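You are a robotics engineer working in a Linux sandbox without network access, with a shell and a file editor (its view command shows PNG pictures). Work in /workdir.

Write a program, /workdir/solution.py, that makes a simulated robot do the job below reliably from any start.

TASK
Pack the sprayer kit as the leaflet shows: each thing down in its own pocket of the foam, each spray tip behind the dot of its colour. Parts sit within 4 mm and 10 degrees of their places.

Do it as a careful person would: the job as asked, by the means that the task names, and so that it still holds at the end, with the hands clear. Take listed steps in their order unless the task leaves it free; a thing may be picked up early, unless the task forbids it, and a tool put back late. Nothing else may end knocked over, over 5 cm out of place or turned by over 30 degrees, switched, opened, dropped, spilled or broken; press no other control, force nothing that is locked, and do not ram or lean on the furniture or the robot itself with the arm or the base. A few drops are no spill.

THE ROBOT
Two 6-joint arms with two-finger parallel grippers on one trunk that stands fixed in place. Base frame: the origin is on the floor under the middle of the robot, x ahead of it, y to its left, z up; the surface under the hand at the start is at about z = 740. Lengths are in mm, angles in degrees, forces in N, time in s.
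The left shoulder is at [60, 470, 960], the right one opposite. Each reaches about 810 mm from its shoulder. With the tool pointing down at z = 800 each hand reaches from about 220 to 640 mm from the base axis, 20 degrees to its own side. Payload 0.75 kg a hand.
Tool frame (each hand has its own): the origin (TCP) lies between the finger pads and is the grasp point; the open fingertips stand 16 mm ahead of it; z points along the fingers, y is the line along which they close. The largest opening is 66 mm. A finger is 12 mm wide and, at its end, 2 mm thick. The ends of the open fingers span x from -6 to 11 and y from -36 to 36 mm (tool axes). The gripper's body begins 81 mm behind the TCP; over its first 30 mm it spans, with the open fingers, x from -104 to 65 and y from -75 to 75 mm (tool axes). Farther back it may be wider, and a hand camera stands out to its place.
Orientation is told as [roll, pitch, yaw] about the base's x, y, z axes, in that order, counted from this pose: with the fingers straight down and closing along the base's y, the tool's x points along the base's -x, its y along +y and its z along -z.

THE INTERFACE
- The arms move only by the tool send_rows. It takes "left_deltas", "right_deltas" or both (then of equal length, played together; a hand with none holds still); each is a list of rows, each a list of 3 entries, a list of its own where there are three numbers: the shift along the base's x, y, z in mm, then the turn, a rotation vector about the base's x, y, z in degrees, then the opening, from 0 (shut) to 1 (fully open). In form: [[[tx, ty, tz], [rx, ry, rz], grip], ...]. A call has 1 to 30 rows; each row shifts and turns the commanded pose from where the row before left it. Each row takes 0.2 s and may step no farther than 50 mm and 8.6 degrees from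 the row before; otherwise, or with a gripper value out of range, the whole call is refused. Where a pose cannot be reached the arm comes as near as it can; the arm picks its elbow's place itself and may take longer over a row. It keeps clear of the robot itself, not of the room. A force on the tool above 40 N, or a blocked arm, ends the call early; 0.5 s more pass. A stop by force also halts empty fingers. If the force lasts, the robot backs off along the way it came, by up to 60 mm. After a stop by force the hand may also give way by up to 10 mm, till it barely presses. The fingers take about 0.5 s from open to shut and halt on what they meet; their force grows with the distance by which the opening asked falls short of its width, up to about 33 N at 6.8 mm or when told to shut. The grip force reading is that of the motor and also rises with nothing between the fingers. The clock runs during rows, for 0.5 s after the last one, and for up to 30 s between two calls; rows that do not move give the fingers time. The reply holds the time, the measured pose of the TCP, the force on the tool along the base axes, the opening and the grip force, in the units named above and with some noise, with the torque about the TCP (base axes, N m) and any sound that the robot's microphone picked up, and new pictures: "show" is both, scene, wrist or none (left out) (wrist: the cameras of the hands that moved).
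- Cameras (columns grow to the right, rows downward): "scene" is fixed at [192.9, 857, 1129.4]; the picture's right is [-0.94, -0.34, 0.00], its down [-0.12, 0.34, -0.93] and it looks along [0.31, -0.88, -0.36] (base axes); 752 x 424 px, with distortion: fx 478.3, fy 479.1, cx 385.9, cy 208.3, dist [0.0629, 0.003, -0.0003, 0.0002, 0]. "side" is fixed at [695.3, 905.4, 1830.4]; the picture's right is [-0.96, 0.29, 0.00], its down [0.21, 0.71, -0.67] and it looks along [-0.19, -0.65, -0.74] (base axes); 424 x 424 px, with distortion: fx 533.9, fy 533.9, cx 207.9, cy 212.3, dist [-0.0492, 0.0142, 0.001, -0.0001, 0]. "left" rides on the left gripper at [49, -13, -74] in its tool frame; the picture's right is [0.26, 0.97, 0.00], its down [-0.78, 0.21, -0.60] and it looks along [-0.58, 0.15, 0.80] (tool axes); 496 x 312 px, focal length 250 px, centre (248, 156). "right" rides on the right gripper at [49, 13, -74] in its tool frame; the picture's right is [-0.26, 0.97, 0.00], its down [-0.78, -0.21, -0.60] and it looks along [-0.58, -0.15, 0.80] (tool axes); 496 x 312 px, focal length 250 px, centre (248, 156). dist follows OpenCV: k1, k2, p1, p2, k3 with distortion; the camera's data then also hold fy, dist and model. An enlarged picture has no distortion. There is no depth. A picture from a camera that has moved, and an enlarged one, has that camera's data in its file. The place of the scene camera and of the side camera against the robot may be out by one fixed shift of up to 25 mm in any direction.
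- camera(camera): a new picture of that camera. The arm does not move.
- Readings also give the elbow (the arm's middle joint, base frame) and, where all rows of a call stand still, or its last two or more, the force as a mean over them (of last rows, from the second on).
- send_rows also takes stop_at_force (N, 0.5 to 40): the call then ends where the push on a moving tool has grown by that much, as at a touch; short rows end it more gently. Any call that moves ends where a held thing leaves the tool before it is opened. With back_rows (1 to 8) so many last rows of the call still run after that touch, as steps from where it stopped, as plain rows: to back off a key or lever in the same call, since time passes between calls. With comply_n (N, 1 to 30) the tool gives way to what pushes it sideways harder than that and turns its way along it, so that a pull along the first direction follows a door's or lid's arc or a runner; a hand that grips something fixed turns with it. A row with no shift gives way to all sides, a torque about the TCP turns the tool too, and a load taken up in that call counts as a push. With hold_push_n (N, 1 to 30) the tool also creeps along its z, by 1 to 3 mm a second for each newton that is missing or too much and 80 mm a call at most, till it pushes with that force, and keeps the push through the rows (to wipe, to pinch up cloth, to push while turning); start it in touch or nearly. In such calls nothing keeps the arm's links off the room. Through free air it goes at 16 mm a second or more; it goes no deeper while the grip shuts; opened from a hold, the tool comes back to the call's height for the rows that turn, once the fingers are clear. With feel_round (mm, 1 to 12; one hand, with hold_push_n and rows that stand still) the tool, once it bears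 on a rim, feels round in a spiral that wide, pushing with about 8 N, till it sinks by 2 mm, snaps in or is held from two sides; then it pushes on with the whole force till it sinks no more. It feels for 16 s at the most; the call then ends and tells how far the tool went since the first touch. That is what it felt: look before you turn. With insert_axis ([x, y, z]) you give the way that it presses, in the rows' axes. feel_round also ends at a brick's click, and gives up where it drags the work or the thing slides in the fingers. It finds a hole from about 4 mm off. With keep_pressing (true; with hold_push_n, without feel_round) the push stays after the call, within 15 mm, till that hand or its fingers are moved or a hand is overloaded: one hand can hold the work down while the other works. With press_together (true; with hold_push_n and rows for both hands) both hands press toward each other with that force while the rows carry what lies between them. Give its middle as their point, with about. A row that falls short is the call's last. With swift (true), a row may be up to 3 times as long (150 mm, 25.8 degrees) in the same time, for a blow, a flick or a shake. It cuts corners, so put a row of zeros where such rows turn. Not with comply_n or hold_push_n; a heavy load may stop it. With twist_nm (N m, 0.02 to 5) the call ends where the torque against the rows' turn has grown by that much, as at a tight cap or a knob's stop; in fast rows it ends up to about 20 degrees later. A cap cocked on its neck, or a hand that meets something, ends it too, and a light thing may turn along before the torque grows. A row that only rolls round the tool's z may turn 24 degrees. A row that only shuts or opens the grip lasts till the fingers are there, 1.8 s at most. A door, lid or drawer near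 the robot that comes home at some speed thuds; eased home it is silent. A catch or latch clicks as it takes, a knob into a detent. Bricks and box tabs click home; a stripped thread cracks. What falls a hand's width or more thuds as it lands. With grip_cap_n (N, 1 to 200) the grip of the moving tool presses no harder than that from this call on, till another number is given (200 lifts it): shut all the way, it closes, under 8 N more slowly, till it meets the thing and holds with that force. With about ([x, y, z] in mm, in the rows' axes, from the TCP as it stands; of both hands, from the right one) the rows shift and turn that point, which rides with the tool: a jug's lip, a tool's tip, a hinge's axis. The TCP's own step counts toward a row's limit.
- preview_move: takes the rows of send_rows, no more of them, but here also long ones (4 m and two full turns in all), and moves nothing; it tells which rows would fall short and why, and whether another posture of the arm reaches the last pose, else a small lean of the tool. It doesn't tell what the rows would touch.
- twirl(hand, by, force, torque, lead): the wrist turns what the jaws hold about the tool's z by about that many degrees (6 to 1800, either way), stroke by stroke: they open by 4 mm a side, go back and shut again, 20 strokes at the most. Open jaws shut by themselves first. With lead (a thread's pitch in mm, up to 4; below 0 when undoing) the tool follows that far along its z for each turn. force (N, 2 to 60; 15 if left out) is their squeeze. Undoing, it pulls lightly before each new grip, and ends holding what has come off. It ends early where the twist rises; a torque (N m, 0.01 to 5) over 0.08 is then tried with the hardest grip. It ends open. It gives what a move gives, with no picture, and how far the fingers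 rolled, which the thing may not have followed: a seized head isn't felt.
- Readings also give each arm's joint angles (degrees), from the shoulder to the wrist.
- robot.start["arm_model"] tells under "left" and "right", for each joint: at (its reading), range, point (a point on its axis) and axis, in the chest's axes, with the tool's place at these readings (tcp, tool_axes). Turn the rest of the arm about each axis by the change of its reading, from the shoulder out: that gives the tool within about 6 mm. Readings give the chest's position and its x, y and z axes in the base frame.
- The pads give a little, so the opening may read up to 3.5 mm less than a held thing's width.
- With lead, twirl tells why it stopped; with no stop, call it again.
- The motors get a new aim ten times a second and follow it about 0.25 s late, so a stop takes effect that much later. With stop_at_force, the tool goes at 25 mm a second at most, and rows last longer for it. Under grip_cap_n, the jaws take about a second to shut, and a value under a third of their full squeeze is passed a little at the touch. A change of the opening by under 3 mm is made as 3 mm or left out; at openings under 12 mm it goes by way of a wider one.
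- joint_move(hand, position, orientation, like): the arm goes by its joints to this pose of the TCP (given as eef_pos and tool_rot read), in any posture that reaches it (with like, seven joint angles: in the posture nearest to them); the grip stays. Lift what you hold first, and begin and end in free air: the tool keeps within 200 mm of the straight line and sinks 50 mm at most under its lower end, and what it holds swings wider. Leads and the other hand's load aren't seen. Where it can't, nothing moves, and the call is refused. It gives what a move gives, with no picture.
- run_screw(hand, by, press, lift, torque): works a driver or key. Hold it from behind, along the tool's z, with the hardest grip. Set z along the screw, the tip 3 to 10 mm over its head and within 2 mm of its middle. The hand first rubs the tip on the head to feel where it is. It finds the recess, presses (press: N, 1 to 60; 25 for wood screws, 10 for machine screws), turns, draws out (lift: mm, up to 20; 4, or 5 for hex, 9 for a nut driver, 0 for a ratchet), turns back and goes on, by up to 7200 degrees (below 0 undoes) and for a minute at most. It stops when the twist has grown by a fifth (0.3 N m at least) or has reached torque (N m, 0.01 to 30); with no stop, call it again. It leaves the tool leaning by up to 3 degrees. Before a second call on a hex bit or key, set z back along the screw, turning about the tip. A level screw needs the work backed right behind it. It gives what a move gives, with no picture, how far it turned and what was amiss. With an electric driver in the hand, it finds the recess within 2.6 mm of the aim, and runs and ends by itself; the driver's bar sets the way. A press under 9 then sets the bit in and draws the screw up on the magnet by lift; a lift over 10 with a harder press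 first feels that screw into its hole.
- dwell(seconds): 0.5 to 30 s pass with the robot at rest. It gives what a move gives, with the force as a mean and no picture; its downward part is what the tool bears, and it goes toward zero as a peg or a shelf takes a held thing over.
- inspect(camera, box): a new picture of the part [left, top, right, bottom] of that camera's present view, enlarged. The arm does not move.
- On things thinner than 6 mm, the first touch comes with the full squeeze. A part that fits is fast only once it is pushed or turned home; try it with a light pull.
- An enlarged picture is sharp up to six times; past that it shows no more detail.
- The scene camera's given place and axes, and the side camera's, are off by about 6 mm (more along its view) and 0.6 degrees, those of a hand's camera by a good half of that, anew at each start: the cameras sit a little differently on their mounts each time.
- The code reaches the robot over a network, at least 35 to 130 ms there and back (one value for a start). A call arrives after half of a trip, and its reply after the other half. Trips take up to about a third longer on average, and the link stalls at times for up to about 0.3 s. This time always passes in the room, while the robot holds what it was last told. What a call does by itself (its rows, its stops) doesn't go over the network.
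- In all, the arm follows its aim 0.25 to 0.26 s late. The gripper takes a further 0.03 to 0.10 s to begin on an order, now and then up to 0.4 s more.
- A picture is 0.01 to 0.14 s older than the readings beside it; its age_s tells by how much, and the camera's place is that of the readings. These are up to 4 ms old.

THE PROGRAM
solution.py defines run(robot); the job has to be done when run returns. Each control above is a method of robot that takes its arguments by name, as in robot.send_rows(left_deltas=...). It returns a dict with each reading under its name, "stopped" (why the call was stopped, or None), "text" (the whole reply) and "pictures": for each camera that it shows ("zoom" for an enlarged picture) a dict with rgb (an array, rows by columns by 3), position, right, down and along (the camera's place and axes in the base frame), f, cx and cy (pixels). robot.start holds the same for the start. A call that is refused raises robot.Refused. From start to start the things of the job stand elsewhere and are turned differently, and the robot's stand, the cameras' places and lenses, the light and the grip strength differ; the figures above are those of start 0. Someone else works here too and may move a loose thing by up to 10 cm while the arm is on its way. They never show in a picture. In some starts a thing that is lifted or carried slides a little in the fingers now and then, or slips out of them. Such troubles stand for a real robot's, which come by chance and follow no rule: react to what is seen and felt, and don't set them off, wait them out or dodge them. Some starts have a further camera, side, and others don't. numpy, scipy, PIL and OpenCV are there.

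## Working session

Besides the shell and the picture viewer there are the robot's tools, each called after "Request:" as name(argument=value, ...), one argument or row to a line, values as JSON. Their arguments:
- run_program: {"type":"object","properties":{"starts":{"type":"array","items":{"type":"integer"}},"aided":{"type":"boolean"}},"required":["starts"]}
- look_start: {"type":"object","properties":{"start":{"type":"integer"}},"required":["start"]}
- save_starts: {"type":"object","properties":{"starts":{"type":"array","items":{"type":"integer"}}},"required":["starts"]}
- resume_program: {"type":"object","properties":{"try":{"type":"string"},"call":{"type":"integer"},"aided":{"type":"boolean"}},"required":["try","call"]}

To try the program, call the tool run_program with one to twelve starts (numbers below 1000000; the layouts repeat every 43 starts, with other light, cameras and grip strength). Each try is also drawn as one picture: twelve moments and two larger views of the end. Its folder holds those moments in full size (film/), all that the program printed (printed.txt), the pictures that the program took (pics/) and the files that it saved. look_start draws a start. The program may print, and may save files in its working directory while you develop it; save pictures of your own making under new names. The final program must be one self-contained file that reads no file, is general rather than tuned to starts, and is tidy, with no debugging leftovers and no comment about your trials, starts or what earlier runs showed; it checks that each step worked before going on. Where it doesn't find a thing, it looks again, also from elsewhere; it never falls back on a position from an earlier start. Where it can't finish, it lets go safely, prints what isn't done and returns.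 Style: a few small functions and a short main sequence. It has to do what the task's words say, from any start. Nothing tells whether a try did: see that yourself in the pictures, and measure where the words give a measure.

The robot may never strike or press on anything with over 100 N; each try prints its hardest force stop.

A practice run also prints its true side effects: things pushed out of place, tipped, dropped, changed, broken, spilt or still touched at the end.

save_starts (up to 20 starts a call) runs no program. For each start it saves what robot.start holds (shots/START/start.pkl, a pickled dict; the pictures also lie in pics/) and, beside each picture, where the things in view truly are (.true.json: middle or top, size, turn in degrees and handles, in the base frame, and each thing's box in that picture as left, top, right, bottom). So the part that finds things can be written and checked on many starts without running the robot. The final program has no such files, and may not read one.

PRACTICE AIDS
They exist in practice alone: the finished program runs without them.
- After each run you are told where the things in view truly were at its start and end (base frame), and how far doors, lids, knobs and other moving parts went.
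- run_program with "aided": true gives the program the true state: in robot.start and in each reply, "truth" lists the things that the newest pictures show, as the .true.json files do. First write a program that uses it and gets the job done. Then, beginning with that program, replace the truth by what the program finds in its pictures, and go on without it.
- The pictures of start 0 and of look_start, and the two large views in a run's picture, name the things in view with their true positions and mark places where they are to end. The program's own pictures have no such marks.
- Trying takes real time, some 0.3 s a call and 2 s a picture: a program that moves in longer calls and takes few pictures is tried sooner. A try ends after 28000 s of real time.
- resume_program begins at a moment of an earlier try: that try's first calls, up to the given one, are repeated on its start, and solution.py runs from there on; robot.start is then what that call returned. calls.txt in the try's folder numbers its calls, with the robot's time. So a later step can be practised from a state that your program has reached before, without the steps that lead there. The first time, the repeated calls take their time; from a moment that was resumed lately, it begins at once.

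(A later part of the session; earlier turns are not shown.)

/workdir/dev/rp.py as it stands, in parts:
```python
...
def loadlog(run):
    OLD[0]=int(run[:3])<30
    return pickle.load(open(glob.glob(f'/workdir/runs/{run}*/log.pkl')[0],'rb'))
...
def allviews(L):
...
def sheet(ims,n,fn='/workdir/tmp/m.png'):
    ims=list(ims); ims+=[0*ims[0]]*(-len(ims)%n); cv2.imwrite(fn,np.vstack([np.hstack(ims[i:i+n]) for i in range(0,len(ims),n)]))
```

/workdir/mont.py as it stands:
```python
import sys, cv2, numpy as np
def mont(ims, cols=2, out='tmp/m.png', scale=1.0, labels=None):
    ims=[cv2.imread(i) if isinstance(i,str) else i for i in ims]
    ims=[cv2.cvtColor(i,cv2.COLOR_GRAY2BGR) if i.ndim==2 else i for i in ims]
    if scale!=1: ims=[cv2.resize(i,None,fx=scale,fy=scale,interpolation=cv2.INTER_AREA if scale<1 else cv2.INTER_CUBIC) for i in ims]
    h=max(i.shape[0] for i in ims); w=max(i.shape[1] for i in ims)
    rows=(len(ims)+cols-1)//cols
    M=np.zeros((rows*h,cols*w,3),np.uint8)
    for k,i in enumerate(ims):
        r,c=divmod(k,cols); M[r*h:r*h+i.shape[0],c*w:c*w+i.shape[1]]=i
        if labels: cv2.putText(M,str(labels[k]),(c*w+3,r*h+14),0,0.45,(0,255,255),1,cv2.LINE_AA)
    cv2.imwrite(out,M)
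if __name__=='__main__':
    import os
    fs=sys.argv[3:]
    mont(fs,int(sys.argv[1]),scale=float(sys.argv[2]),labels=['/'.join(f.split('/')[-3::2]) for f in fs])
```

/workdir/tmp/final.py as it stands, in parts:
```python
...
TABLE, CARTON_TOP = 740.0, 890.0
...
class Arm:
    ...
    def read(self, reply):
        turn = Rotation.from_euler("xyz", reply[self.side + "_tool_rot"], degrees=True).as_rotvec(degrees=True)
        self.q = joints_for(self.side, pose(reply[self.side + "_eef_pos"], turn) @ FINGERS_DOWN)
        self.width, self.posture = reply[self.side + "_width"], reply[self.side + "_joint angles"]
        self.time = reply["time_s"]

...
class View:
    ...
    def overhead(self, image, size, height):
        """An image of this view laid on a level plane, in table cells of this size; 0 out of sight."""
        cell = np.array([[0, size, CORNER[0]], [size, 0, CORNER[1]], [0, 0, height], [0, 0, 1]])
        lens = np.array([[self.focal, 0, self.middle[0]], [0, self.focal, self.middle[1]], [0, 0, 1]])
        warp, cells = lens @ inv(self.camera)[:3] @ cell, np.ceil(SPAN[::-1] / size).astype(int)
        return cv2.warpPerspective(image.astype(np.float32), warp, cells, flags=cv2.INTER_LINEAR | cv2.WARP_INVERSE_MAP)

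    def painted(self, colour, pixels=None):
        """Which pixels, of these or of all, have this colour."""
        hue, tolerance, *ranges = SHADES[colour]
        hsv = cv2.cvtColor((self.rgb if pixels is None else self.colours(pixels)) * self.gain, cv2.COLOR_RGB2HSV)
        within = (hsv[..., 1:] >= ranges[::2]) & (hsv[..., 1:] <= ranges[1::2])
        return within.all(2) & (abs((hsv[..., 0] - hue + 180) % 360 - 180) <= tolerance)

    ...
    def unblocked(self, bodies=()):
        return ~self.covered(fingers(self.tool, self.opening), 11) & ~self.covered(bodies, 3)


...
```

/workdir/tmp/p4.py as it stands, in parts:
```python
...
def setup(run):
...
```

```bash
cd /workdir && cat dev/m0_head.py dev/m1_arm.py dev/m5_motion.py
```

```text
"""Pack the sprayer kit as its leaflet shows. Lengths are in mm, angles in degrees."""
import functools
import itertools

import cv2
import numpy as np
from scipy.optimize import least_squares
from scipy.spatial import ConvexHull
from scipy.spatial.transform import Rotation

TABLE, CARTON_TOP = 740.0, 890.0
UP = np.array([0.0, 0.0, 1.0])
inv, norm = np.linalg.inv, np.linalg.norm


class Trouble(Exception):
    """A step did not work."""


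# ---------------------------------------------------------------- poses, as 4 x 4 matrices

def pose(shift=(0, 0, 0), turn=(0, 0, 0)):
    """The pose with this origin and this rotation vector."""
    m = np.eye(4)
    m[:3, :3], m[:3, 3] = cv2.Rodrigues(np.radians(np.array(turn, float)))[0], shift
    return m


def turn_of(m):
    return Rotation.from_matrix(m[..., :3, :3]).as_rotvec(degrees=True)


def tilt(m):
    """How far the z axis of a pose leans from the vertical."""
    return np.degrees(np.arccos(np.clip(m[..., 2, 2], -1, 1)))


def spin(degrees):
    return pose(turn=(0, 0, degrees))


def about(point, turn):
    return pose(point, turn) @ pose(-np.array(point))


def raised(m, height):
    return pose((0, 0, height)) @ m


def levelled(m):
    """The pose with the same origin and the same heading of its y axis, and with z straight up."""
    return pose(m[:3, 3], (0, 0, np.degrees(np.arctan2(-m[0, 1], m[1, 1]))))


def carry(m, points):
    """The points, given in the frame m, in the frame that m is given in."""
    return np.asarray(points, float) @ m[..., :3, :3].swapaxes(-1, -2) + m[..., None, :3, 3]


def unit(v):
    return v / np.maximum(norm(v, axis=-1, keepdims=True), 1e-9)


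def grid(*axes):
    """All combinations of the values on these axes."""
    return np.stack(np.meshgrid(*axes, indexing="ij"), -1).astype(float)


# ---------------------------------------------------------------- the arms

SHOULDER = {"left": np.array([60.0, 470, 960]), "right": np.array([60.0, -470, 960])}
UPPER_ARM, FOREARM, HAND = np.array([60.0, 0, 300]), 300.0, 199.7
FINGERS_DOWN = pose(turn=(0, 180, 0))
OPEN, WRIST_LIMIT = 66.0, 120.0


def tool_pose(side, q):
    """Forward kinematics."""
    upper = pose(SHOULDER[side], (0, 0, q[0])) @ pose(turn=(0, q[1], 0))
    fore = upper @ pose(UPPER_ARM, (0, q[2], 0)) @ spin(q[3])
    return fore @ pose((0, 0, FOREARM), (0, q[4], 0)) @ pose((0, 0, HAND), (0, 0, q[5]))


def joints_for(side, tool):
    """Inverse kinematics for one pose or many; NaN where the arm is too short."""
    x, y, z = np.moveaxis(tool[..., :3, 3] - HAND * tool[..., :3, 2] - SHOULDER[side], -1, 0)
    a, crook = norm(UPPER_ARM), np.arctan2(UPPER_ARM[0], UPPER_ARM[2])
    with np.errstate(invalid="ignore"):
        bend = np.arccos((x * x + y * y + z * z - a * a - FOREARM ** 2) / (2 * a * FOREARM))
    waist = np.arctan2(y, x)
    lean = np.arctan2(np.hypot(x, y), z) - np.arctan2(FOREARM * np.sin(bend), a + FOREARM * np.cos(bend))
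    c, s, cw, sw = np.cos(lean + bend), np.sin(lean + bend), np.cos(waist), np.sin(waist)
    fore = np.moveaxis(np.array([[c * cw, c * sw, -s], [-sw, cw, 0 * c], [s * cw, s * sw, c]]), (0, 1), (-2, -1))
    w = fore @ tool[..., :3, :3]
    wrist = (np.arctan2(w[..., 1, 2], w[..., 0, 2]), np.arccos(np.clip(w[..., 2, 2], -1, 1)),
             np.arctan2(w[..., 2, 1], -w[..., 2, 0]))
    return np.degrees(np.stack([waist, lean - crook, bend + crook, *wrist], -1))


def joint_path(start, end, arch, shares):
    """Joint angles along the way; arch leans the shoulder back in between, which lifts the hand."""
    path = start + np.outer(shares, end - start) + arch * np.outer(np.sin(np.pi * shares) ** 0.7, [0, -1, 0, 0, 1, 0])
    path[:, 4] = np.minimum(path[:, 4], WRIST_LIMIT)
    return path


def camera_pose(picture):
    axes = np.array([picture["right"], picture["down"], picture["along"]]).T
    return pose(picture["position"], Rotation.from_matrix(axes).as_rotvec(degrees=True))


class Arm:
    """One arm under closed-loop control of its joints.

    The motors' aim has to lead each joint by its sag and, while it moves, by its friction.
    The true arm differs from its readings by constant errors, which calibration finds."""

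    FRICTION = np.array([0.08, 0.92, 0.36, 0.1, 0.22, 0.08])
    CLOSE_ENOUGH = np.array([0.04, 0.05, 0.06, 0.15, 0.12, 0.3])

    def __init__(self, robot, side):
        self.robot, self.side = robot, side
        self.read(robot.start)
        self.mount = inv(tool_pose(side, self.q)) @ camera_pose(robot.start["pictures"][side])
        self.set_errors(np.zeros(17))
        self.aim, self.sag, self.opening, self.load = self.q, np.zeros(6), OPEN, None
        self.table_colour, self.snags, self.adrift = 255 * TABLE_GREEN, [], False

    def set_errors(self, errors):
        """Six joint offsets, the shift and turn of the lens, the shift and tilt of the arm's foot."""
        self.offsets, self.lens = errors[:6], self.mount @ pose(errors[6:9], errors[9:12])
        self.foot = pose(errors[12:15]) @ about(SHOULDER[self.side], (*errors[15:], 0))

    def read(self, reply):
        turn = Rotation.from_euler("xyz", reply[self.side + "_tool_rot"], degrees=True).as_rotvec(degrees=True)
        self.q = joints_for(self.side, pose(reply[self.side + "_eef_pos"], turn) @ FINGERS_DOWN)
        self.width, self.posture = reply[self.side + "_width"], reply[self.side + "_joint angles"]
        self.time = reply["time_s"]

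    @property
    def tool(self):
        return self.tool_at(self.q)

    def tool_at(self, q):
        return self.foot @ tool_pose(self.side, q + self.offsets)

    def joints(self, tool):
        return joints_for(self.side, inv(self.foot) @ tool) - self.offsets

    def strain(self, tool):
        """A cost that rises toward the joints' limits, the singular postures, and those in which the arm got stuck."""
        low, high = np.array([-120, -70, 32, -110, 8, -170]), np.array([120, 66, 168, 110, 118, 170])
        q = self.joints(tool)
        room = np.nan_to_num(np.minimum(q - low, high - q), nan=-99)
        snagged = sum(25 * (abs(q - snag).max(-1) < 12) for snag in self.snags)
        return snagged + (np.maximum(1 - room / [10, 10, 25, 40, 25, 15], 0) ** 2 * 5 + 1000 * (room < 0)).sum(-1)

    def send(self, aims, **options):
        """Play these motor aims, one row each unless the step is too long for one."""
        if np.isnan(aims).any():
            raise Trouble(f"the {self.side} arm is at full stretch")
        rows, last = [], tool_pose(self.side, self.aim)
        for aim in aims:
            this = tool_pose(self.side, aim)
            shift, turn = (this - last)[:3, 3], turn_of(this @ inv(last))
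            n = int(max(norm(shift) / 48, norm(turn) / 8.4)) + 1
            rows += [[(shift / n).tolist(), (turn / n).round(6).tolist(), self.opening / OPEN]] * n
            last = this
        for first in range(0, len(rows), 30):
            reply = self.robot.send_rows(**{self.side + "_deltas": rows[first:first + 30]}, **options)
            self.read(reply)
            if reply["stopped"] or "out of reach" in reply["text"]:
                self.aim, self.adrift = self.q if reply["stopped"] else self.q + self.sag, not reply["stopped"]
                self.snags.append(self.q)
                raise Trouble(f"the {self.side} arm was stopped: {reply['stopped'] or 'it cannot get there'}")
        self.aim = aims[-1]

    def step(self, target, arch=0):
        """One smooth move of the joints, arched upward if asked; what it falls short by corrects the next one."""
        if np.isnan(target).any():
            raise Trouble(f"the {self.side} arm cannot reach that far")
        way = target - self.q
        push = np.sign(way) * (abs(way) > self.CLOSE_ENOUGH)
        n = int(np.sqrt(np.max(abs(way) * [1, 1, 1, 0.6, 0.6, 0.4]) + 2 * arch) * 2.5) + 1
        shares = 0.5 - 0.5 * np.cos(np.minimum(np.arange(1, n + 2) / n, 1) * np.pi)
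        self.send(joint_path(self.q, target, arch, shares) + self.sag + push * self.FRICTION)
        self.sag = np.clip(self.sag + (target - self.q) * np.where(abs(way) > 2, 1, 0.4 * abs(push)), -5, 5)

    def nudge(self, shift, rows=1):
        """Shift the aim without turning it, which is the arm's steadiest small move."""
        shift = (tool_pose(self.side, self.joints(pose(shift) @ self.tool)) - tool_pose(self.side, self.q))[:3, 3]
        aim = tool_pose(self.side, self.aim)
        self.send([joints_for(self.side, pose(shift * share) @ aim) for share in np.arange(1, rows + 1) / rows])

    def set_opening(self, opening, **options):
        self.opening = float(np.clip(opening, 0, OPEN))
        self.send([self.aim] * 3, **options)

    def jump(self, q):
        """Let the robot find its own way to these angles; after it, the aim is known exactly."""
        tool = tool_pose(self.side, q)
        angles = Rotation.from_matrix((tool @ FINGERS_DOWN)[:3, :3]).as_euler("xyz", degrees=True)
        self.read(self.robot.joint_move(hand=self.side, position=tool[:3, 3].tolist(), orientation=angles.tolist(),
                                        like=list(self.posture)))
        self.aim, self.sag, self.adrift = q, q - self.q, False


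# ---------------------------------------------------------------- moving among things

CORNER, SPAN = np.array([0.0, -850.0]), np.array([900.0, 1700.0])
WALL, DECK = 1500.0, (175, 838)
ROBOT = [(SAME, Solid(None, block(-300, DECK[0], -610, 610, 770, DECK[1])))] + [
    (pose(shoulder), Solid(None, lathe((radius, -125), (radius, top))))
    for shoulder in SHOULDER.values() for radius, top in ((100, -15), (60, 60))]


def table_cells(size):
    return grid(*(np.arange(low, low + span, size) for low, span in zip(CORNER, SPAN)))


class Terrain:
    """The height of everything over the table, in three layers that keep more and more distance."""

    CELL = 2.0

    def __init__(self, clutter, bodies):
        cells = table_cells(self.CELL)
        top = cv2.resize(clutter.astype(np.float32), cells.shape[1::-1], interpolation=cv2.INTER_NEAREST)
        for place, solid in bodies + ROBOT:
            corners = self.index(carry(place, solid.points))
            patch = tuple(slice(low, high + 1) for low, high in zip(corners.min(0), corners.max(0)))
            under = np.c_[cells[patch].reshape(-1, 2), np.zeros(top[patch].size)]
            sky = carry(inv(place), [under.mean(0) + 1e6 * UP])[0]
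            heights = 1e6 * (1 - solid.entry(sky, carry(inv(place), under)))
            top[patch] = np.maximum(top[patch], heights.reshape(top[patch].shape))
        self.layers = np.dstack([top] + [cv2.dilate(top, cv2.getStructuringElement(cv2.MORPH_ELLIPSE, (n, n))) + lift
                                         for n, lift in ((5, 0), (15, 10))])

    def index(self, points):
        return np.clip((points[..., :2] - CORNER) / self.CELL + 0.5, 0, SPAN / self.CELL - 1).astype(int)

    def depth(self, points):
        """How deep the deepest of each set of points lies in each layer."""
        at = self.index(points)
        return np.maximum(self.layers[at[..., 0], at[..., 1]] - points[..., 2:], 0).max(-2)

    def cost(self, tools, opening):
        """Large where the hand would hit something, small where it would come near, above all to the robot's deck."""
        tips, hand = carry(tools, finger_skin(opening)), carry(tools, HAND_SKIN)
        by_deck = sum(((DECK[0] + 16 - p[..., 0]) * (p[..., 2] < DECK[1] + 10)).max(-1).clip(0) for p in (tips, hand))
        return self.depth(tips) @ [20, 0.5, 0] + self.depth(hand) @ [20, 2, 0.3] + 2 * by_deck


def pose_costs(arm, tools, terrain, clearance=0.0):
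    """The cost of holding each of these tool poses with open fingers, at least this far over things."""
    costs = arm.strain(tools)
    costs[costs < 1000] += terrain.cost(raised(tools[costs < 1000], -clearance), OPEN)
    return costs


def travel(arm, tool, terrain):
    """Go to a pose in free air, in an arch over what lies between."""
    target, shares = arm.joints(tool), np.linspace(0.02, 0.98, 30)
    if arm.strain(tool) >= 1000:
        raise Trouble(f"the {arm.side} arm cannot reach that far")
    load = [carry(arm.load.held, arm.load.skin)] if arm.load else []
    points = np.vstack([finger_skin(arm.width), HAND_SKIN, *load])

    def risk(arch):
        tools = np.array([arm.tool_at(q) for q in joint_path(arm.q, target, arch, shares)])
        return (terrain.depth(carry(tools, points) - 18 * UP) @ [10, 3, 1]).sum() + arch

    arm.step(target, min((0, 3, 6, 10, 16, 24, 34), key=risk))
    if arm.adrift:
        arm.jump(target)


VIEWS = np.array([spin(yaw) @ pose(turn=(0, 180 - lean, 0)) @ spin(roll)
                  for lean, yaw in [(0, 0)] + list(itertools.product((14, 28, 42), range(0, 360, 30)))
                  for roll in range(0, 360, 30)])


def viewpoints(arm, target, distance, terrain):
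    """Tool poses from which the camera has the target between the fingertips, with their costs."""
    tools = pose(target) @ VIEWS @ pose((0, 0, -distance), (-9, 0, 0)) @ inv(arm.lens)
    return tools, pose_costs(arm, tools, terrain, 30) + 30 * (1 + VIEWS[:, 2, 2])
```

```bash
cd /workdir && cat dev/rp.py tmp/p4.py tmp/p5.py dev/ed.py; ls runs | tail -14; cat runs/038_start231/say.txt | cut -c1-150 | head -150
```

```text
"load logs; replay"
import sys,glob,pickle,cv2,numpy as np,os,time
sys.path.insert(0,'/workdir'); sys.path.insert(0,'/workdir/dev')
from mont import mont
np.set_printoptions(precision=2,suppress=True,linewidth=170)
for f in sorted(glob.glob('/workdir/dev/m[0-9]_*.py')): exec(compile(open(f).read(),f,'exec'))
def note(*a): pass
def say(*a): pass
def unpack(r):
    if isinstance(r,dict) and r.get('pictures'): r={**r,'pictures':{k:{**p,'rgb':cv2.imdecode(p['rgb'],1)} for k,p in r['pictures'].items()}}
    return r
OLD=[False]
def loadlog(run):
    OLD[0]=int(run[:3])<30
    return pickle.load(open(glob.glob(f'/workdir/runs/{run}*/log.pkl')[0],'rb'))
class Replay:
    replay=True
    class Refused(Exception): pass
    def __init__(s,L): s.start=unpack(L[0][2]); s.C=[l for l in L[1:] if l[0]!='note']; s.i=0
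    def __getattr__(s,n):
        def f(**k):
            m,kk,r=s.C[s.i]; s.i+=1
            assert m==n,(s.i,m,n)
            return unpack(r)
        return f
def allviews(L):
    "bench with the final calibration, and every picture as (index in log, last note, View)"
    b=Bench(Replay(L)); arms={a.side:a for a in b.arms}; V=[]; tag=None
    for i,(n,k,r) in enumerate(L[1:],1):
        if n=='note':
            tag=(k,r)
            if k=='cal':
                for a,o in zip(b.arms,r[0]): a.offsets,a.lens,a.foot=o
                b.box.pose=r[1]
        elif n in('camera','inspect'):
            p=unpack(r)['pictures']; v=View(arms[k['camera']],p.get('zoom') or p[k['camera']]); v.tag=tag; v.i=i; V.append(v)
            if OLD[0]: v.q=joints_for(v.arm.side,camera_pose(p.get('zoom') or p[k['camera']])@inv(v.arm.mount))
        elif 'left_width' in r or 'right_width' in r:
            for a in b.arms:
                if a.side+'_width' in r: a.read(r)
    return b,V
def bgr(v): return v.rgb[...,::-1].clip(0,255).astype(np.uint8).copy()
def draw(model,at,v,others=(),im=None,col=(255,0,255)):
    im=bgr(v) if im is None else im; pts,_,_=visible_edges(model,at,v,others)
    for q in v.project(carry(inv(v.camera)@at,pts)): cv2.circle(im,tuple((q*16).astype(int)),12,col,-1,cv2.LINE_AA,4)
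    return im
def allparts(): return {p.name:p for p in [sprayer(),bottle(-12),hank(),battery(),brush(),adaptor(),cup(),funnel(),tip('grey',154),tip('green',124),tip('red',94),spare_filter(105)]}
def tagged(L,V,tag):
    "(view, note payload) for notes that follow their picture"
    out=[]
    for i,l in enumerate(L):
        if l[0]=='note' and l[1]==tag: out.append(([v for v in V if v.i<i][-1],l[2]))
    return out
def crop(im,v,at,part,half=70,size=300):
    c=v.project(carry(inv(v.camera)@at,[part.middle]))[0]; k=size/2/half
    return cv2.warpAffine(im,np.array([[k,0,size/2-k*c[0]],[0,k,size/2-k*c[1]]]),(size,size),flags=cv2.INTER_CUBIC),lambda q:(q-c)*k+size/2
def show(v,part,at,half=70,size=300,box=None,text='',others=()):
    im,f=crop(cv2.convertScaleAbs(bgr(v),alpha=1.3),v,at,part,half,size)
    for m,a,col,o in [(part,at,(255,0,255),others)]+([(kit_box(),box,(0,255,255),[(at,s) for s in part.solids])] if box is not None else []):
        pts=visible_edges(m,a,v,o)[0]
        for q in f(v.project(carry(inv(v.camera)@a,pts))): cv2.circle(im,tuple((q*16).astype(int)),14,col,-1,cv2.LINE_AA,4)
    cv2.putText(im,text,(3,12),0,0.4,(0,255,0)); return im
def sheet(ims,n,fn='/workdir/tmp/m.png'):
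    ims=list(ims); ims+=[0*ims[0]]*(-len(ims)%n); cv2.imwrite(fn,np.vstack([np.hstack(ims[i:i+n]) for i in range(0,len(ims),n)]))
exec(open('/workdir/dev/rp.py').read())
def setup(run):
    L=loadlog(run); b=Bench(Replay(L))
    for l in L:
        if l[0]=='note' and l[1]=='cal':
            for a,o in zip(b.arms,l[2][0]): a.offsets,a.lens,a.foot=o
            b.box.pose=l[2][1]
        if l[0]=='note' and l[1]=='found': f=l[2]; break
    b.parts=[sprayer(),bottle(-12),bottle(50),hank(),battery(),brush(),adaptor(),cup(),funnel(),tip('grey',154),tip('green',124),tip('red',94),spare_filter(105),spare_filter(145)]
    for t,p in zip([b.board]+b.parts,f[0]): t.pose=p
    b.clutter,b.bare=f[1:]
    return b
def plan(b):
    t0=time.process_time(); out=[]
    for p in b.parts:
        o=p.name.split()[-1][:5]+':'
        if p.pose is None: out.append(o+'LOST'); continue
        for k in range(6):
            cost,c,p.stop=route(b,p)
            nb=in_the_way(b,p)
            if nb:
                c2,w,st=route(b,nb,make_way_for=p); o+='(%.0f)ASIDE %s %.0f/%.0f '%(cost,nb.name,w.cost,c2)
                if st is None: o+='NOSTOP'; break
                nb.pose=st; continue
            sh=helpful_shift(b,p,cost)
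            if sh.any(): o+='DRAG%s '%sh[:2].round(); b.move_box(pose(sh)@b.box.pose); continue
            if c.cost>=HOPELESS: o+='FAIL'; break
            o+='%s%.0f/%.0f '%(c.arm.side[0],c.cost,tilt(c.start@c.grip.tool@FINGERS_DOWN))
            if p.stop is None: break
            p.pose=p.stop; o+="@%.0f,%.0f "%(carry(p.pose,p.points)[:,2].min()-TABLE,tilt(p.pose))
        p.pose=b.box.pose@p.seat
        if c.cost>25 or 'DRAG' in o or 'ASIDE' in o or o.count('/')>2: out.append(o)
    return ' '.join(out)+' cpu %.0f'%(time.process_time()-t0)
if __name__=='__main__':
    for r in sys.argv[1:]: print(r,plan(setup(r)),flush=True)
exec(open('/workdir/tmp/p4.py').read().split("if __name__")[0])
def setup2(run):
    b=setup(run); L=loadlog(run); b2,V=allviews(L)
    near=(abs(table_cells(10))<=[740,560]).all(2); b.clutter=np.where(near,TABLE+280,WALL)
    map_clutter(b,V[:24]); return b
def picture(b,k=4):
    c=np.clip((b.clutter-TABLE)/300*255,0,255).astype(np.uint8); im=cv2.applyColorMap(cv2.resize(c,None,fx=k,fy=k,interpolation=0),cv2.COLORMAP_JET)
    for pl,s in b.bodies():
        p=((carry(pl,s.points)[:,:2]-CORNER)/10*k)[:,::-1].astype(np.int32); cv2.polylines(im,[cv2.convexHull(p)],True,(255,255,255),1)
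    return np.ascontiguousarray(im[::-1,::-1])
if __name__=='__main__':
    ims=[]
    for r in sys.argv[1:]:
        b=setup2(r); ims.append(picture(b))
        if r.endswith('53'): print((b.clutter[61:70,48:64]-TABLE).astype(int))
        print(r,plan(b),flush=True)
    sheet(ims,2)
def sub(f,a,b,n=1):
    import glob
    f=glob.glob('/workdir/dev/'+f+'_*.py')[0]
    s=open(f).read(); assert s.count(a)>=1,(f,a); assert n==0 or s.count(a)==n,(f,a,s.count(a)); open(f,'w').write(s.replace(a,b))
def swap(f,a,b,new):
    import glob
    f=glob.glob('/workdir/dev/'+f+'_*.py')[0]
    s=open(f).read(); i=s.index(a); j=s.index(b,i+1) if b else len(s); open(f,'w').write(s[:i]+new+s[j:])
037_start223
037_start224
038_start216
038_start224
038_start225
038_start226
038_start227
038_start228
038_start229
038_start230
038_start231
038_start232
038_start233
038_start234
24 rms 0.59 box [621.3 -77.6] -86.1778278331933
  find board 0.71 (array([ 482.5, -406.6,  744. ]), 0) [0.71, 0.71, 0.18, 0.18, 0.14, 0.14]
  find sprayer 0.66 (array([660.9, 306.4, 764.2]), 3) [0.66, 0.02, 0.02, 0.01, 0.01, 0.01]
  find bottle 0.87 (array([418.9,  68.5, 762.2]), 0) [0.87, 0.83, 0.23, 0.2, 0.1, 0.09]
  find bottle 0.83 (array([615.4, 250.1, 762.2]), 0) [0.83, 0.23, 0.1, 0.09, 0.05, 0.05]
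  find brush 0.58 (array([442.1, 200.1, 748.1]), 0) [0.58, 0.41, 0.28, 0.21, 0.13, 0.12]
  find cable hank 0.70 (array([509.7, 235.4, 749.1]), 0) [0.7, 0.7, 0.31, 0.3, 0.26, 0.25]
  find battery 0.71 (array([ 511.4, -365. ,  757. ]), 0) [0.71, 0.51, 0.04, 0.01, 0.0, 0.0]
  find funnel 0.83 (array([ 580.8, -416.8,  762. ]), 0) [0.83, 0.82, 0.32, 0.3, 0.28, 0.27]
  find adaptor 0.83 (array([ 676.6, -464.6,  761. ]), 0) [0.83, 0.83, 0.66, 0.49, 0.03, 0.03]
  find cup 0.66 (array([ 593.8, -526.7,  761. ]), 0) [0.66, 0.66, 0.17, 0.11, 0.1, 0.1]
  find filter 0.56 (array([ 415.5, -453.8,  756. ]), 0) [0.56, 0.56, 0.56, 0.56, 0.53, 0.53]
  find filter 0.54 (array([ 694.6, -360.7,  756. ]), 0) [0.54, 0.54, 0.54, 0.54, 0.53, 0.53]
  find grey tip 0.45 (array([ 593. , -294.1,  755.4]), 0) [0.45, 0.44, 0.14, 0.13, 0.13, 0.11]
  find green tip 0.57 (array([ 646.8, -512.9,  755.4]), 0) [0.57, 0.57, 0.56, 0.56, 0.56, 0.54]
  find red tip 0.62 (array([ 591. , -361.3,  755.4]), 0) [0.62, 0.61, 0.61, 0.61, 0.61, 0.61]
sprayer left cost 9300 total inf lean 13  None
TROUBLE the sprayer offers no hold where it was seen 
  find sprayer 0.39 (array([660.6, 306.8, 765.3]), 3) [0.39, 0.39, 0.16, 0.04, 0.02, 0.02]
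  check sprayer q 0.87 n 871 [ 0.1 -0.1  0.1  0.1  0.2 -0.   0.6]
sprayer left cost 9300 total inf lean 12  None
TROUBLE the sprayer offers no hold where it was seen 
  find sprayer 0.25 (array([660.7, 306.7, 765.7]), 3) [0.25, 0.24, 0.14, 0.05, 0.04, 0.04]
  check sprayer q 0.86 n 776 [ 0.2  0.  -0.3  0.3  0.2  0.1  0.6]
sprayer left cost 9300 total inf lean 12  None
TROUBLE the sprayer offers no hold where it was seen 
  find sprayer 0.13 (array([660.6, 306.7, 765.6]), 3) [0.13, 0.13, 0.1, 0.05, 0.02, 0.02]
  find sprayer 0.22 (array([652.4, 312. , 799.4]), 8) [0.22, 0.15, 0.15, 0.1, 0.04, 0.04]
  check sprayer q 0.46 n 468 [ 6.5 -1.8 -8.5  3.7  6.8 -1.  -0.2]
  check sprayer q 0.90 n 1743 [  8.3  -5.5 -32.6   5.4  -7.7   3.4   0.3]
sprayer left cost 9300 total inf lean 12  None
TROUBLE the sprayer offers no hold where it was seen 
  find sprayer 0.09 (array([660.6, 306.6, 765.5]), 3) [0.09, 0.08, 0.08, 0.05, 0.02, 0.02]
  find sprayer 0.25 (array([657. , 309.7, 802.5]), 15) [0.25, 0.11, 0.09, 0.09, 0.07, 0.04]
  check sprayer q 0.48 n 495 [ 6.9 -2.7 -8.7  2.4  4.8  0.4 -0. ]
  check sprayer q 0.49 n 923 [  5.3  -2.8 -11.6   1.8   1.4   0.7  -0. ]
TROUBLE the sprayer does not lie as expected 
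  find sprayer 0.09 (array([660.8, 306.6, 765.1]), 3) [0.09, 0.08, 0.05, 0.05, 0.02, 0.01]
  find sprayer 0.25 (array([653.1, 311.5, 797.4]), 7) [0.25, 0.11, 0.05, 0.05, 0.04, 0.04]
  check sprayer q 0.48 n 485 [  5.8  -2.  -10.8   3.8   5.8  -0.6  -0.3]
  check sprayer q 0.91 n 1754 [  7.6  -5.1 -31.2   4.7  -6.4   3.    0.4]
sprayer left cost 9300 total inf lean 12  None
TROUBLE the sprayer offers no hold where it was seen 
  find sprayer 0.07 (array([776.3, 281. , 784.4]), 15) [0.07, 0.05, 0.03, 0.03, 0.02, 0.02]
  find sprayer 0.23 (array([652.7, 311.8, 799. ]), 8) [0.23, 0.11, 0.05, 0.03, 0.03, 0.03]
  check sprayer q 0.46 n 464 [ 6.5 -1.6 -8.6  4.1  7.3 -0.9 -0.3]
  check sprayer q 0.91 n 1745 [  7.9  -5.3 -32.7   5.   -7.8   3.4   0.4]
sprayer left cost 9300 total inf lean 13  None
TROUBLE the sprayer offers no hold where it was seen 
  find sprayer 0.08 (array([777.3, 280.7, 779.5]), 10) [0.08, 0.06, 0.03, 0.03, 0.02, 0.02]
  find sprayer 0.24 (array([653.4, 311.7, 796.4]), 7) [0.24, 0.11, 0.05, 0.04, 0.04, 0.04]
  check sprayer q 0.52 n 526 [  5.9  -2.1 -11.6   3.3   4.8  -0.3  -0.1]
  check sprayer q 0.90 n 1751 [  7.4  -5.1 -30.4   4.4  -7.1   3.    0.4]
sprayer left cost 9300 total inf lean 12  None
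TROUBLE the sprayer offers no hold where it was seen 
bottle left cost 0 total 44 lean 0 ('stop', array([400.1,  42. , 740. ]), 0) None
  close q 1.00 n 140 [ 0.2 -0.  -0.6  1.5  0.1 -0.   0.2]
  close q 0.23 n 33 [17.8  7.6  0.2  0.2 -0.3 -6.   0.3]
TROUBLE the bottle is not where it was 
  find bottle 0.83 (array([442.4, -17.9, 762.1]), 0) [0.83, 0.2, 0.11, 0.11, 0.11, 0.11]
  check bottle q 1.00 n 391 [-0.1 -0.2 -0.2  0.2 -0.4  0.1  0. ]
bottle left cost 32 total 76 lean 25 ('stop', array([386.1, -76.1, 740. ]), 0) None
  close q 1.00 n 135 [ 0.5 -0.8 -0.   0.5  0.3  0.1  0.3]
  close q 1.00 n 133 [-0.4  0.2  0.1 -0.1  0.1 -0.   0.3]
  grip 42.9/44.2 q 1.00 n 73 [-0.8 -0.6 -0.1 -0.  -0.2  0.4  0.2] [-0.5 -0.5  1. ]
  held q 0.97 n 70 | q 0.96 n 69 [ 0.5 -0.1 -0.1 -0.  -0.7 -0.1 -0. ] True
  held q 0.89 n 64 | q 0.88 n 63 [ 0.4 -0.1  0.1 -0.1 -0.6 -0.   0.1] True
     (1.3 0.4 -14.8)(1.8 0.2 -11.0)(1.7 0.4 -8.9)(1.7 0.3 -7.4)(1.3 -0.3 -4.1)(1.2 -0.5 -2.8)(0.5 0.4 -2.8)(0.1 0.9 -2.7)(-0.4 1.3 -2.8) [-1.1  2.7 -2
  check bottle q 0.18 n 72 [ 18.   10.8   5.  -56.6   7.6   3.7   0.1]
  check bottle q 0.13 n 91 [ 13.5   8.5  10.4 -24.7   8.2   8.7  -0.4]
TROUBLE the bottle does not lie as expected 
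  find bottle 0.07 (array([ 751.6, -374.4,  762.1]), 0) [0.07, 0.03, 0.02, 0.02, 0.01, 0.01]
  find bottle 0.12 (array([631.3, 389.4, 762.2]), 0) [0.12, 0.11, 0.08, 0.08, 0.06, 0.05]
TROUBLE the bottle is not to be seen 
  find bottle 0.10 (array([ 742.7, -299.7,  789.1]), 90) [0.1, 0.08, 0.06, 0.05, 0.05, 0.04]
  find bottle 0.08 (array([ 476.8, -316.4,  770.1]), 0) [0.08, 0.08, 0.06, 0.06, 0.06, 0.06]
TROUBLE the bottle is not to be seen 
  find bottle 0.07 (array([ 674.1, -245. ,  827.1]), 12) [0.07, 0.05, 0.05, 0.05, 0.04, 0.04]
  find bottle 0.12 (array([613.6, 392.7, 762.2]), 0) [0.12, 0.09, 0.08, 0.06, 0.06, 0.06]
TROUBLE the bottle is not to be seen 
  find bottle 0.10 (array([ 675.5, -242.7,  828.5]), 23) [0.1, 0.07, 0.06, 0.06, 0.05, 0.05]
  find bottle 0.09 (array([ 476.9, -316.2,  770.1]), 0) [0.09, 0.09, 0.06, 0.06, 0.06, 0.06]
TROUBLE the bottle is not to be seen 
  find bottle 0.08 (array([ 741.6, -300. ,  789.1]), 90) [0.08, 0.08, 0.05, 0.05, 0.05, 0.04]
  find bottle 0.12 (array([630.5, 389.4, 762.2]), 0) [0.12, 0.12, 0.08, 0.08, 0.05, 0.05]
TROUBLE the bottle is not to be seen 
  find bottle 0.06 (array([ 750.1, -309.5,  789.1]), 90) [0.06, 0.06, 0.06, 0.05, 0.05, 0.05]
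  find bottle 0.12 (array([629.2, 389.9, 762.2]), 0) [0.12, 0.11, 0.08, 0.08, 0.08, 0.07]
TROUBLE the bottle is not to be seen 
bottle left cost 0 total 43 lean 10 ('stop', array([410.1,  38. , 740. ]), 0) None
  close q 1.00 n 138 [-0.1  0.6 -0.3  0.6  0.8  0.2  0.3]
  close q 1.00 n 140 [-0.  -0.3 -0.1 -0.1 -0.3 -0.1  0.3]
  grip 42.9/44.2 q 1.00 n 83 [ 0.3  0.3  0.  -0.1 -0.  -0.   0.3] [-0.9  0.2  0.3]
  held q 0.98 n 81 | q 0.96 n 79 [ 0.1 -0.1 -0.3 -0.1 -0.1  0.1 -0.1] True
  held q 0.99 n 82 | q 0.99 n 82 [-0.1  0.   0.1  0.   0.  -0.1  0.3] True
     (0.1 -0.5 -13.0)(-0.3 0.7 -13.2)(-1.1 1.5 -13.4)(-0.7 1.3 -11.7)(-0.7 1.2 -10.0)(0.1 0.3 -7.9)(-0.2 0.9 -7.7)(-0.1 1.1 -6.4)(0.6 0.2 -4.0)(0.3 0.
  check bottle q 1.00 n 395 [ 0.2 -1.6  0.   0.  -0.1 -0.3  0. ]
bottle right cost 3 total 3 lean 25  None
  close q 0.98 n 120 [-0.7  0.5 -0.5  0.   0.9  0.   0. ]
  close q 1.00 n 122 [ 0.   0.   0.1  0.   0.2 -0.1  0.1]
  grip 42.9/44.2 q 0.97 n 67 [-0.4  0.2 -0.  -0.   0.3  0.1 -0. ] [-0.5  0.4  1.5]
  held q 0.99 n 68 | q 0.99 n 67 [-0.4 -0.2  0.2 -0.7  1.  -0.3  0.6] True
  held q 0.99 n 69 | q 1.00 n 71 [-0.5 -0.2  0.5 -0.2  0.7  0.1  1. ] True
  box  q 0.98 n 252 [ 0.7  1.2  0.   0.1 -0.  -0.2 -0.1]
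  held q 0.99 n 69 | q 0.99 n 70 [-0.5 -0.2  0.5 -0.2  0.8  0.   0.9] True
  box  q 1.00 n 141 [-0.2  0.4 -0.2 -0.1  0.   0.  -0. ]
     (-0.8 -1.4 -33.2)(0.1 -0.5 -28.3)(-0.3 -0.7 -27.9)(-0.9 -1.3 -27.8)(-0.9 -1.2 -26.3)(0.3 -0.1 -23.0)(0.4 -0.1 -21.9)(0.2 -0.3 -19.8)(-0.1 -0.6 -1
  held q 0.99 n 69 | q 1.00 n 71 [-0.5 -0.2  0.4 -0.3  0.8  0.   0.9] True
  tries 1 spare 1.5
  box  q 1.00 n 483 [ 0.2  0.2 -0.2 -0.1 -0.  -0.1 -0.1]
  box  q 0.93 n 765 [-0.5  0.2 -0.  -0.   0.   0.  -0.1]
  box  q 0.95 n 582 [-0.1  0.2  0.   0.  -0.   0.  -0.1]
  check bottle q 1.00 n 308 [-0.6 -0.9 -0.3 -0.   0.4  0.3  0. ]
cable hank left cost 0 total 45 lean 0 ('stop', array([332.,  -4., 740.]), 0) None
  close q 0.95 n 175 [-0.7  0.8 -0.4 -0.  -0.4  0.2  0.2]
  close q 0.96 n 176 [ 0.2 -0.4  0.  -0.6 -0.4 -0.4  0.3]
  grip 22.6/24.0 q 0.93 n 99 [ 0.2  0.6  0.   0.  -0.1  0.   0.2] [-0.7  0.6 -0.2]
  held q 0.93 n 99 | q 0.89 n 95 [ 0.1  0.   0.1  0.1 -0.3  0.2  0.1] True
  held q 0.89 n 65 | q 0.83 n 62 [-2.4  0.4  3.7 -1.1 -2.   0.7  0.3] False
     (-0.4 0.8 -16.5)(-0.7 1.8 -13.5)(-0.8 2.0 -13.4)(-0.7 1.8 -12.3)(-0.2 0.8 -9.4)(-1.0 0.7 -9.1)(-0.9 0.3 -6.6)(-0.5 -0.0 -5.5)(-0.2 -0.6 -4.0)(-0.
  check cable hank q 0.28 n 69 [ -9.7   7.    7.4  62.3 -43.6  36.9   1. ]
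  check cable hank q 0.15 n 85 [  2.7   1.7  -1.7 -18.9   1.8  -4.6   1. ]
TROUBLE the cable hank does not lie as expected 
  find cable hank 0.13 (array([602.3, -54.5, 789.6]), 18) [0.13, 0.12, 0.1, 0.1, 0.1, 0.1]
  find cable hank 0.33 (array([ 652.1, -225.6,  769.8]), 8) [0.33, 0.33, 0.15, 0.14, 0.06, 0.06]
  box  q 0.99 n 347 [ 0.2 -0.4 -0.  -0.  -0.1 -0.1 -0.1]
  box  q 0.95 n 285 [ 0.5 -0.4 -0.1 -0.1 -0.  -0.1 -0.1]
  box  q 0.96 n 830 [-0.9  1.2  0.   0.   0.   0.2 -0.1]
  check cable hank q 0.76 n 159 [-1.9  1.8  0.7 -8.4  5.5  1.2  0. ]
  box  q 0.99 n 390 [ 0.6 -0.5 -0.1  0.  -0.1 -0.  -0.1]
  box  q 0.98 n 350 [-0.4  0.2 -0.   0.  -0.1 -0.  -0. ]
  box  q 0.96 n 869 [-0.6  0.5 -0.1 -0.   0.   0.1 -0.1]
  box  q 1.00 n 394 [ 0.5  0.1 -0.1 -0.  -0.  -0.1 -0.1]
  box  q 0.98 n 496 [-0.4 -0.  -0.   0.  -0.1 -0.  -0.1]
  check cable hank q 0.65 n 239 [-1.   2.3  0.5 -2.8  0.7  2.   0.4]
TROUBLE the cable hank does not lie as expected 
  find cable hank 0.38 (array([ 573.9, -699.1,  754.7]), 40) [0.38, 0.3, 0.26, 0.21, 0.14, 0.14]
  check cable hank q 0.25 n 88 [  0.3 -10.7   5.1 -60.1 -30.3 -10.   -0.8]
  check cable hank q 0.36 n 137 [ -8.8 -12.4  -3.9  21.   -0.6  -5.    0.2]
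TROUBLE the cable hank does not lie as expected 
  find cable hank 0.11 (array([ 451.7, -491.1,  760. ]), 90) [0.11, 0.09, 0.08, 0.08, 0.06, 0.06]
  find cable hank 0.20 (array([ 651. , -225. ,  767.8]), 3) [0.2, 0.2, 0.06, 0.06, 0.05, 0.05]
TROUBLE the cable hank is not to be seen 
  find cable hank 0.13 (array([ 374.2, -524. ,  749.2]), 0) [0.13, 0.13, 0.13, 0.09, 0.08, 0.08]
  find cable hank 0.30 (array([ 651.6, -225. ,  768.2]), 4) [0.3, 0.29, 0.06, 0.06, 0.06, 0.05]
  box  q 0.99 n 341 [-0.3 -0.5 -0.1 -0.  -0.1 -0.1 -0.1]
  box  q 0.95 n 295 [-0.2  0.1 -0.1 -0.  -0.1 -0.  -0. ]
  box  q 0.95 n 823 [-0.5  0.4 -0.   0.   0.   0.2 -0.1]
  check cable hank q 0.68 n 48 [ 17.6   3.1   1.1 -79.4  -2.4  18.7  -0.1]
  box  q 0.98 n 375 [ 0.6 -0.1 -0.1  0.  -0.1 -0.  -0.1]
```

```bash
cd /workdir && cat > tmp/b1.py <<'E'
exec(open('/workdir/tmp/p4.py').read().split("if __name__")[0])
ims=[]
for r in sys.argv[1:]:
    b=setup(r); L=loadlog(r); b2,V=allviews(L); V=V[:24]
    col=sum(v.overhead(np.dstack([v.rgb*v.unblocked()[...,None],v.unblocked()]).astype(np.float32),2.5,TABLE) for v in V)
    im=(col[...,:3]/(col[...,3:]+1e-3))[...,::-1].clip(0,255).astype(np.uint8).copy()
    g=sum(v.overhead(v.painted("table"),10,TABLE) for v in V)
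    bare=cv2.resize(b.bare.astype(np.uint8),None,fx=4,fy=4,interpolation=0)
    cs,_=cv2.findContours(bare,cv2.RETR_EXTERNAL,cv2.CHAIN_APPROX_NONE); cv2.drawContours(im,cs,-1,(0,0,255),1)
    gi=cv2.applyColorMap(cv2.resize((g*40).clip(0,255).astype(np.uint8),None,fx=4,fy=4,interpolation=0),cv2.COLORMAP_JET)
    cv2.drawContours(gi,cs,-1,(255,255,255),1)
    ims+=[np.ascontiguousarray(im[::-1,::-1]),np.ascontiguousarray(gi[::-1,::-1])]
sheet(ims,2)
E
python3 tmp/b1.py 038_start231 038_start230 038_start229; ls runs/038_start231 runs/038_start231/film
```

```text
runs/038_start231:
calls.txt
film
film.png
log.pkl
pics
printed.txt
say.txt
solution.py

runs/038_start231/film:
00_0s.png
01_96s.png
02_257s.png
03_834s.png
04_1470s.png
05_2024s.png
06_2846s.png
07_3888s.png
08_5054s.png
09_6271s.png
10_7349s.png
11_8290s.png
```

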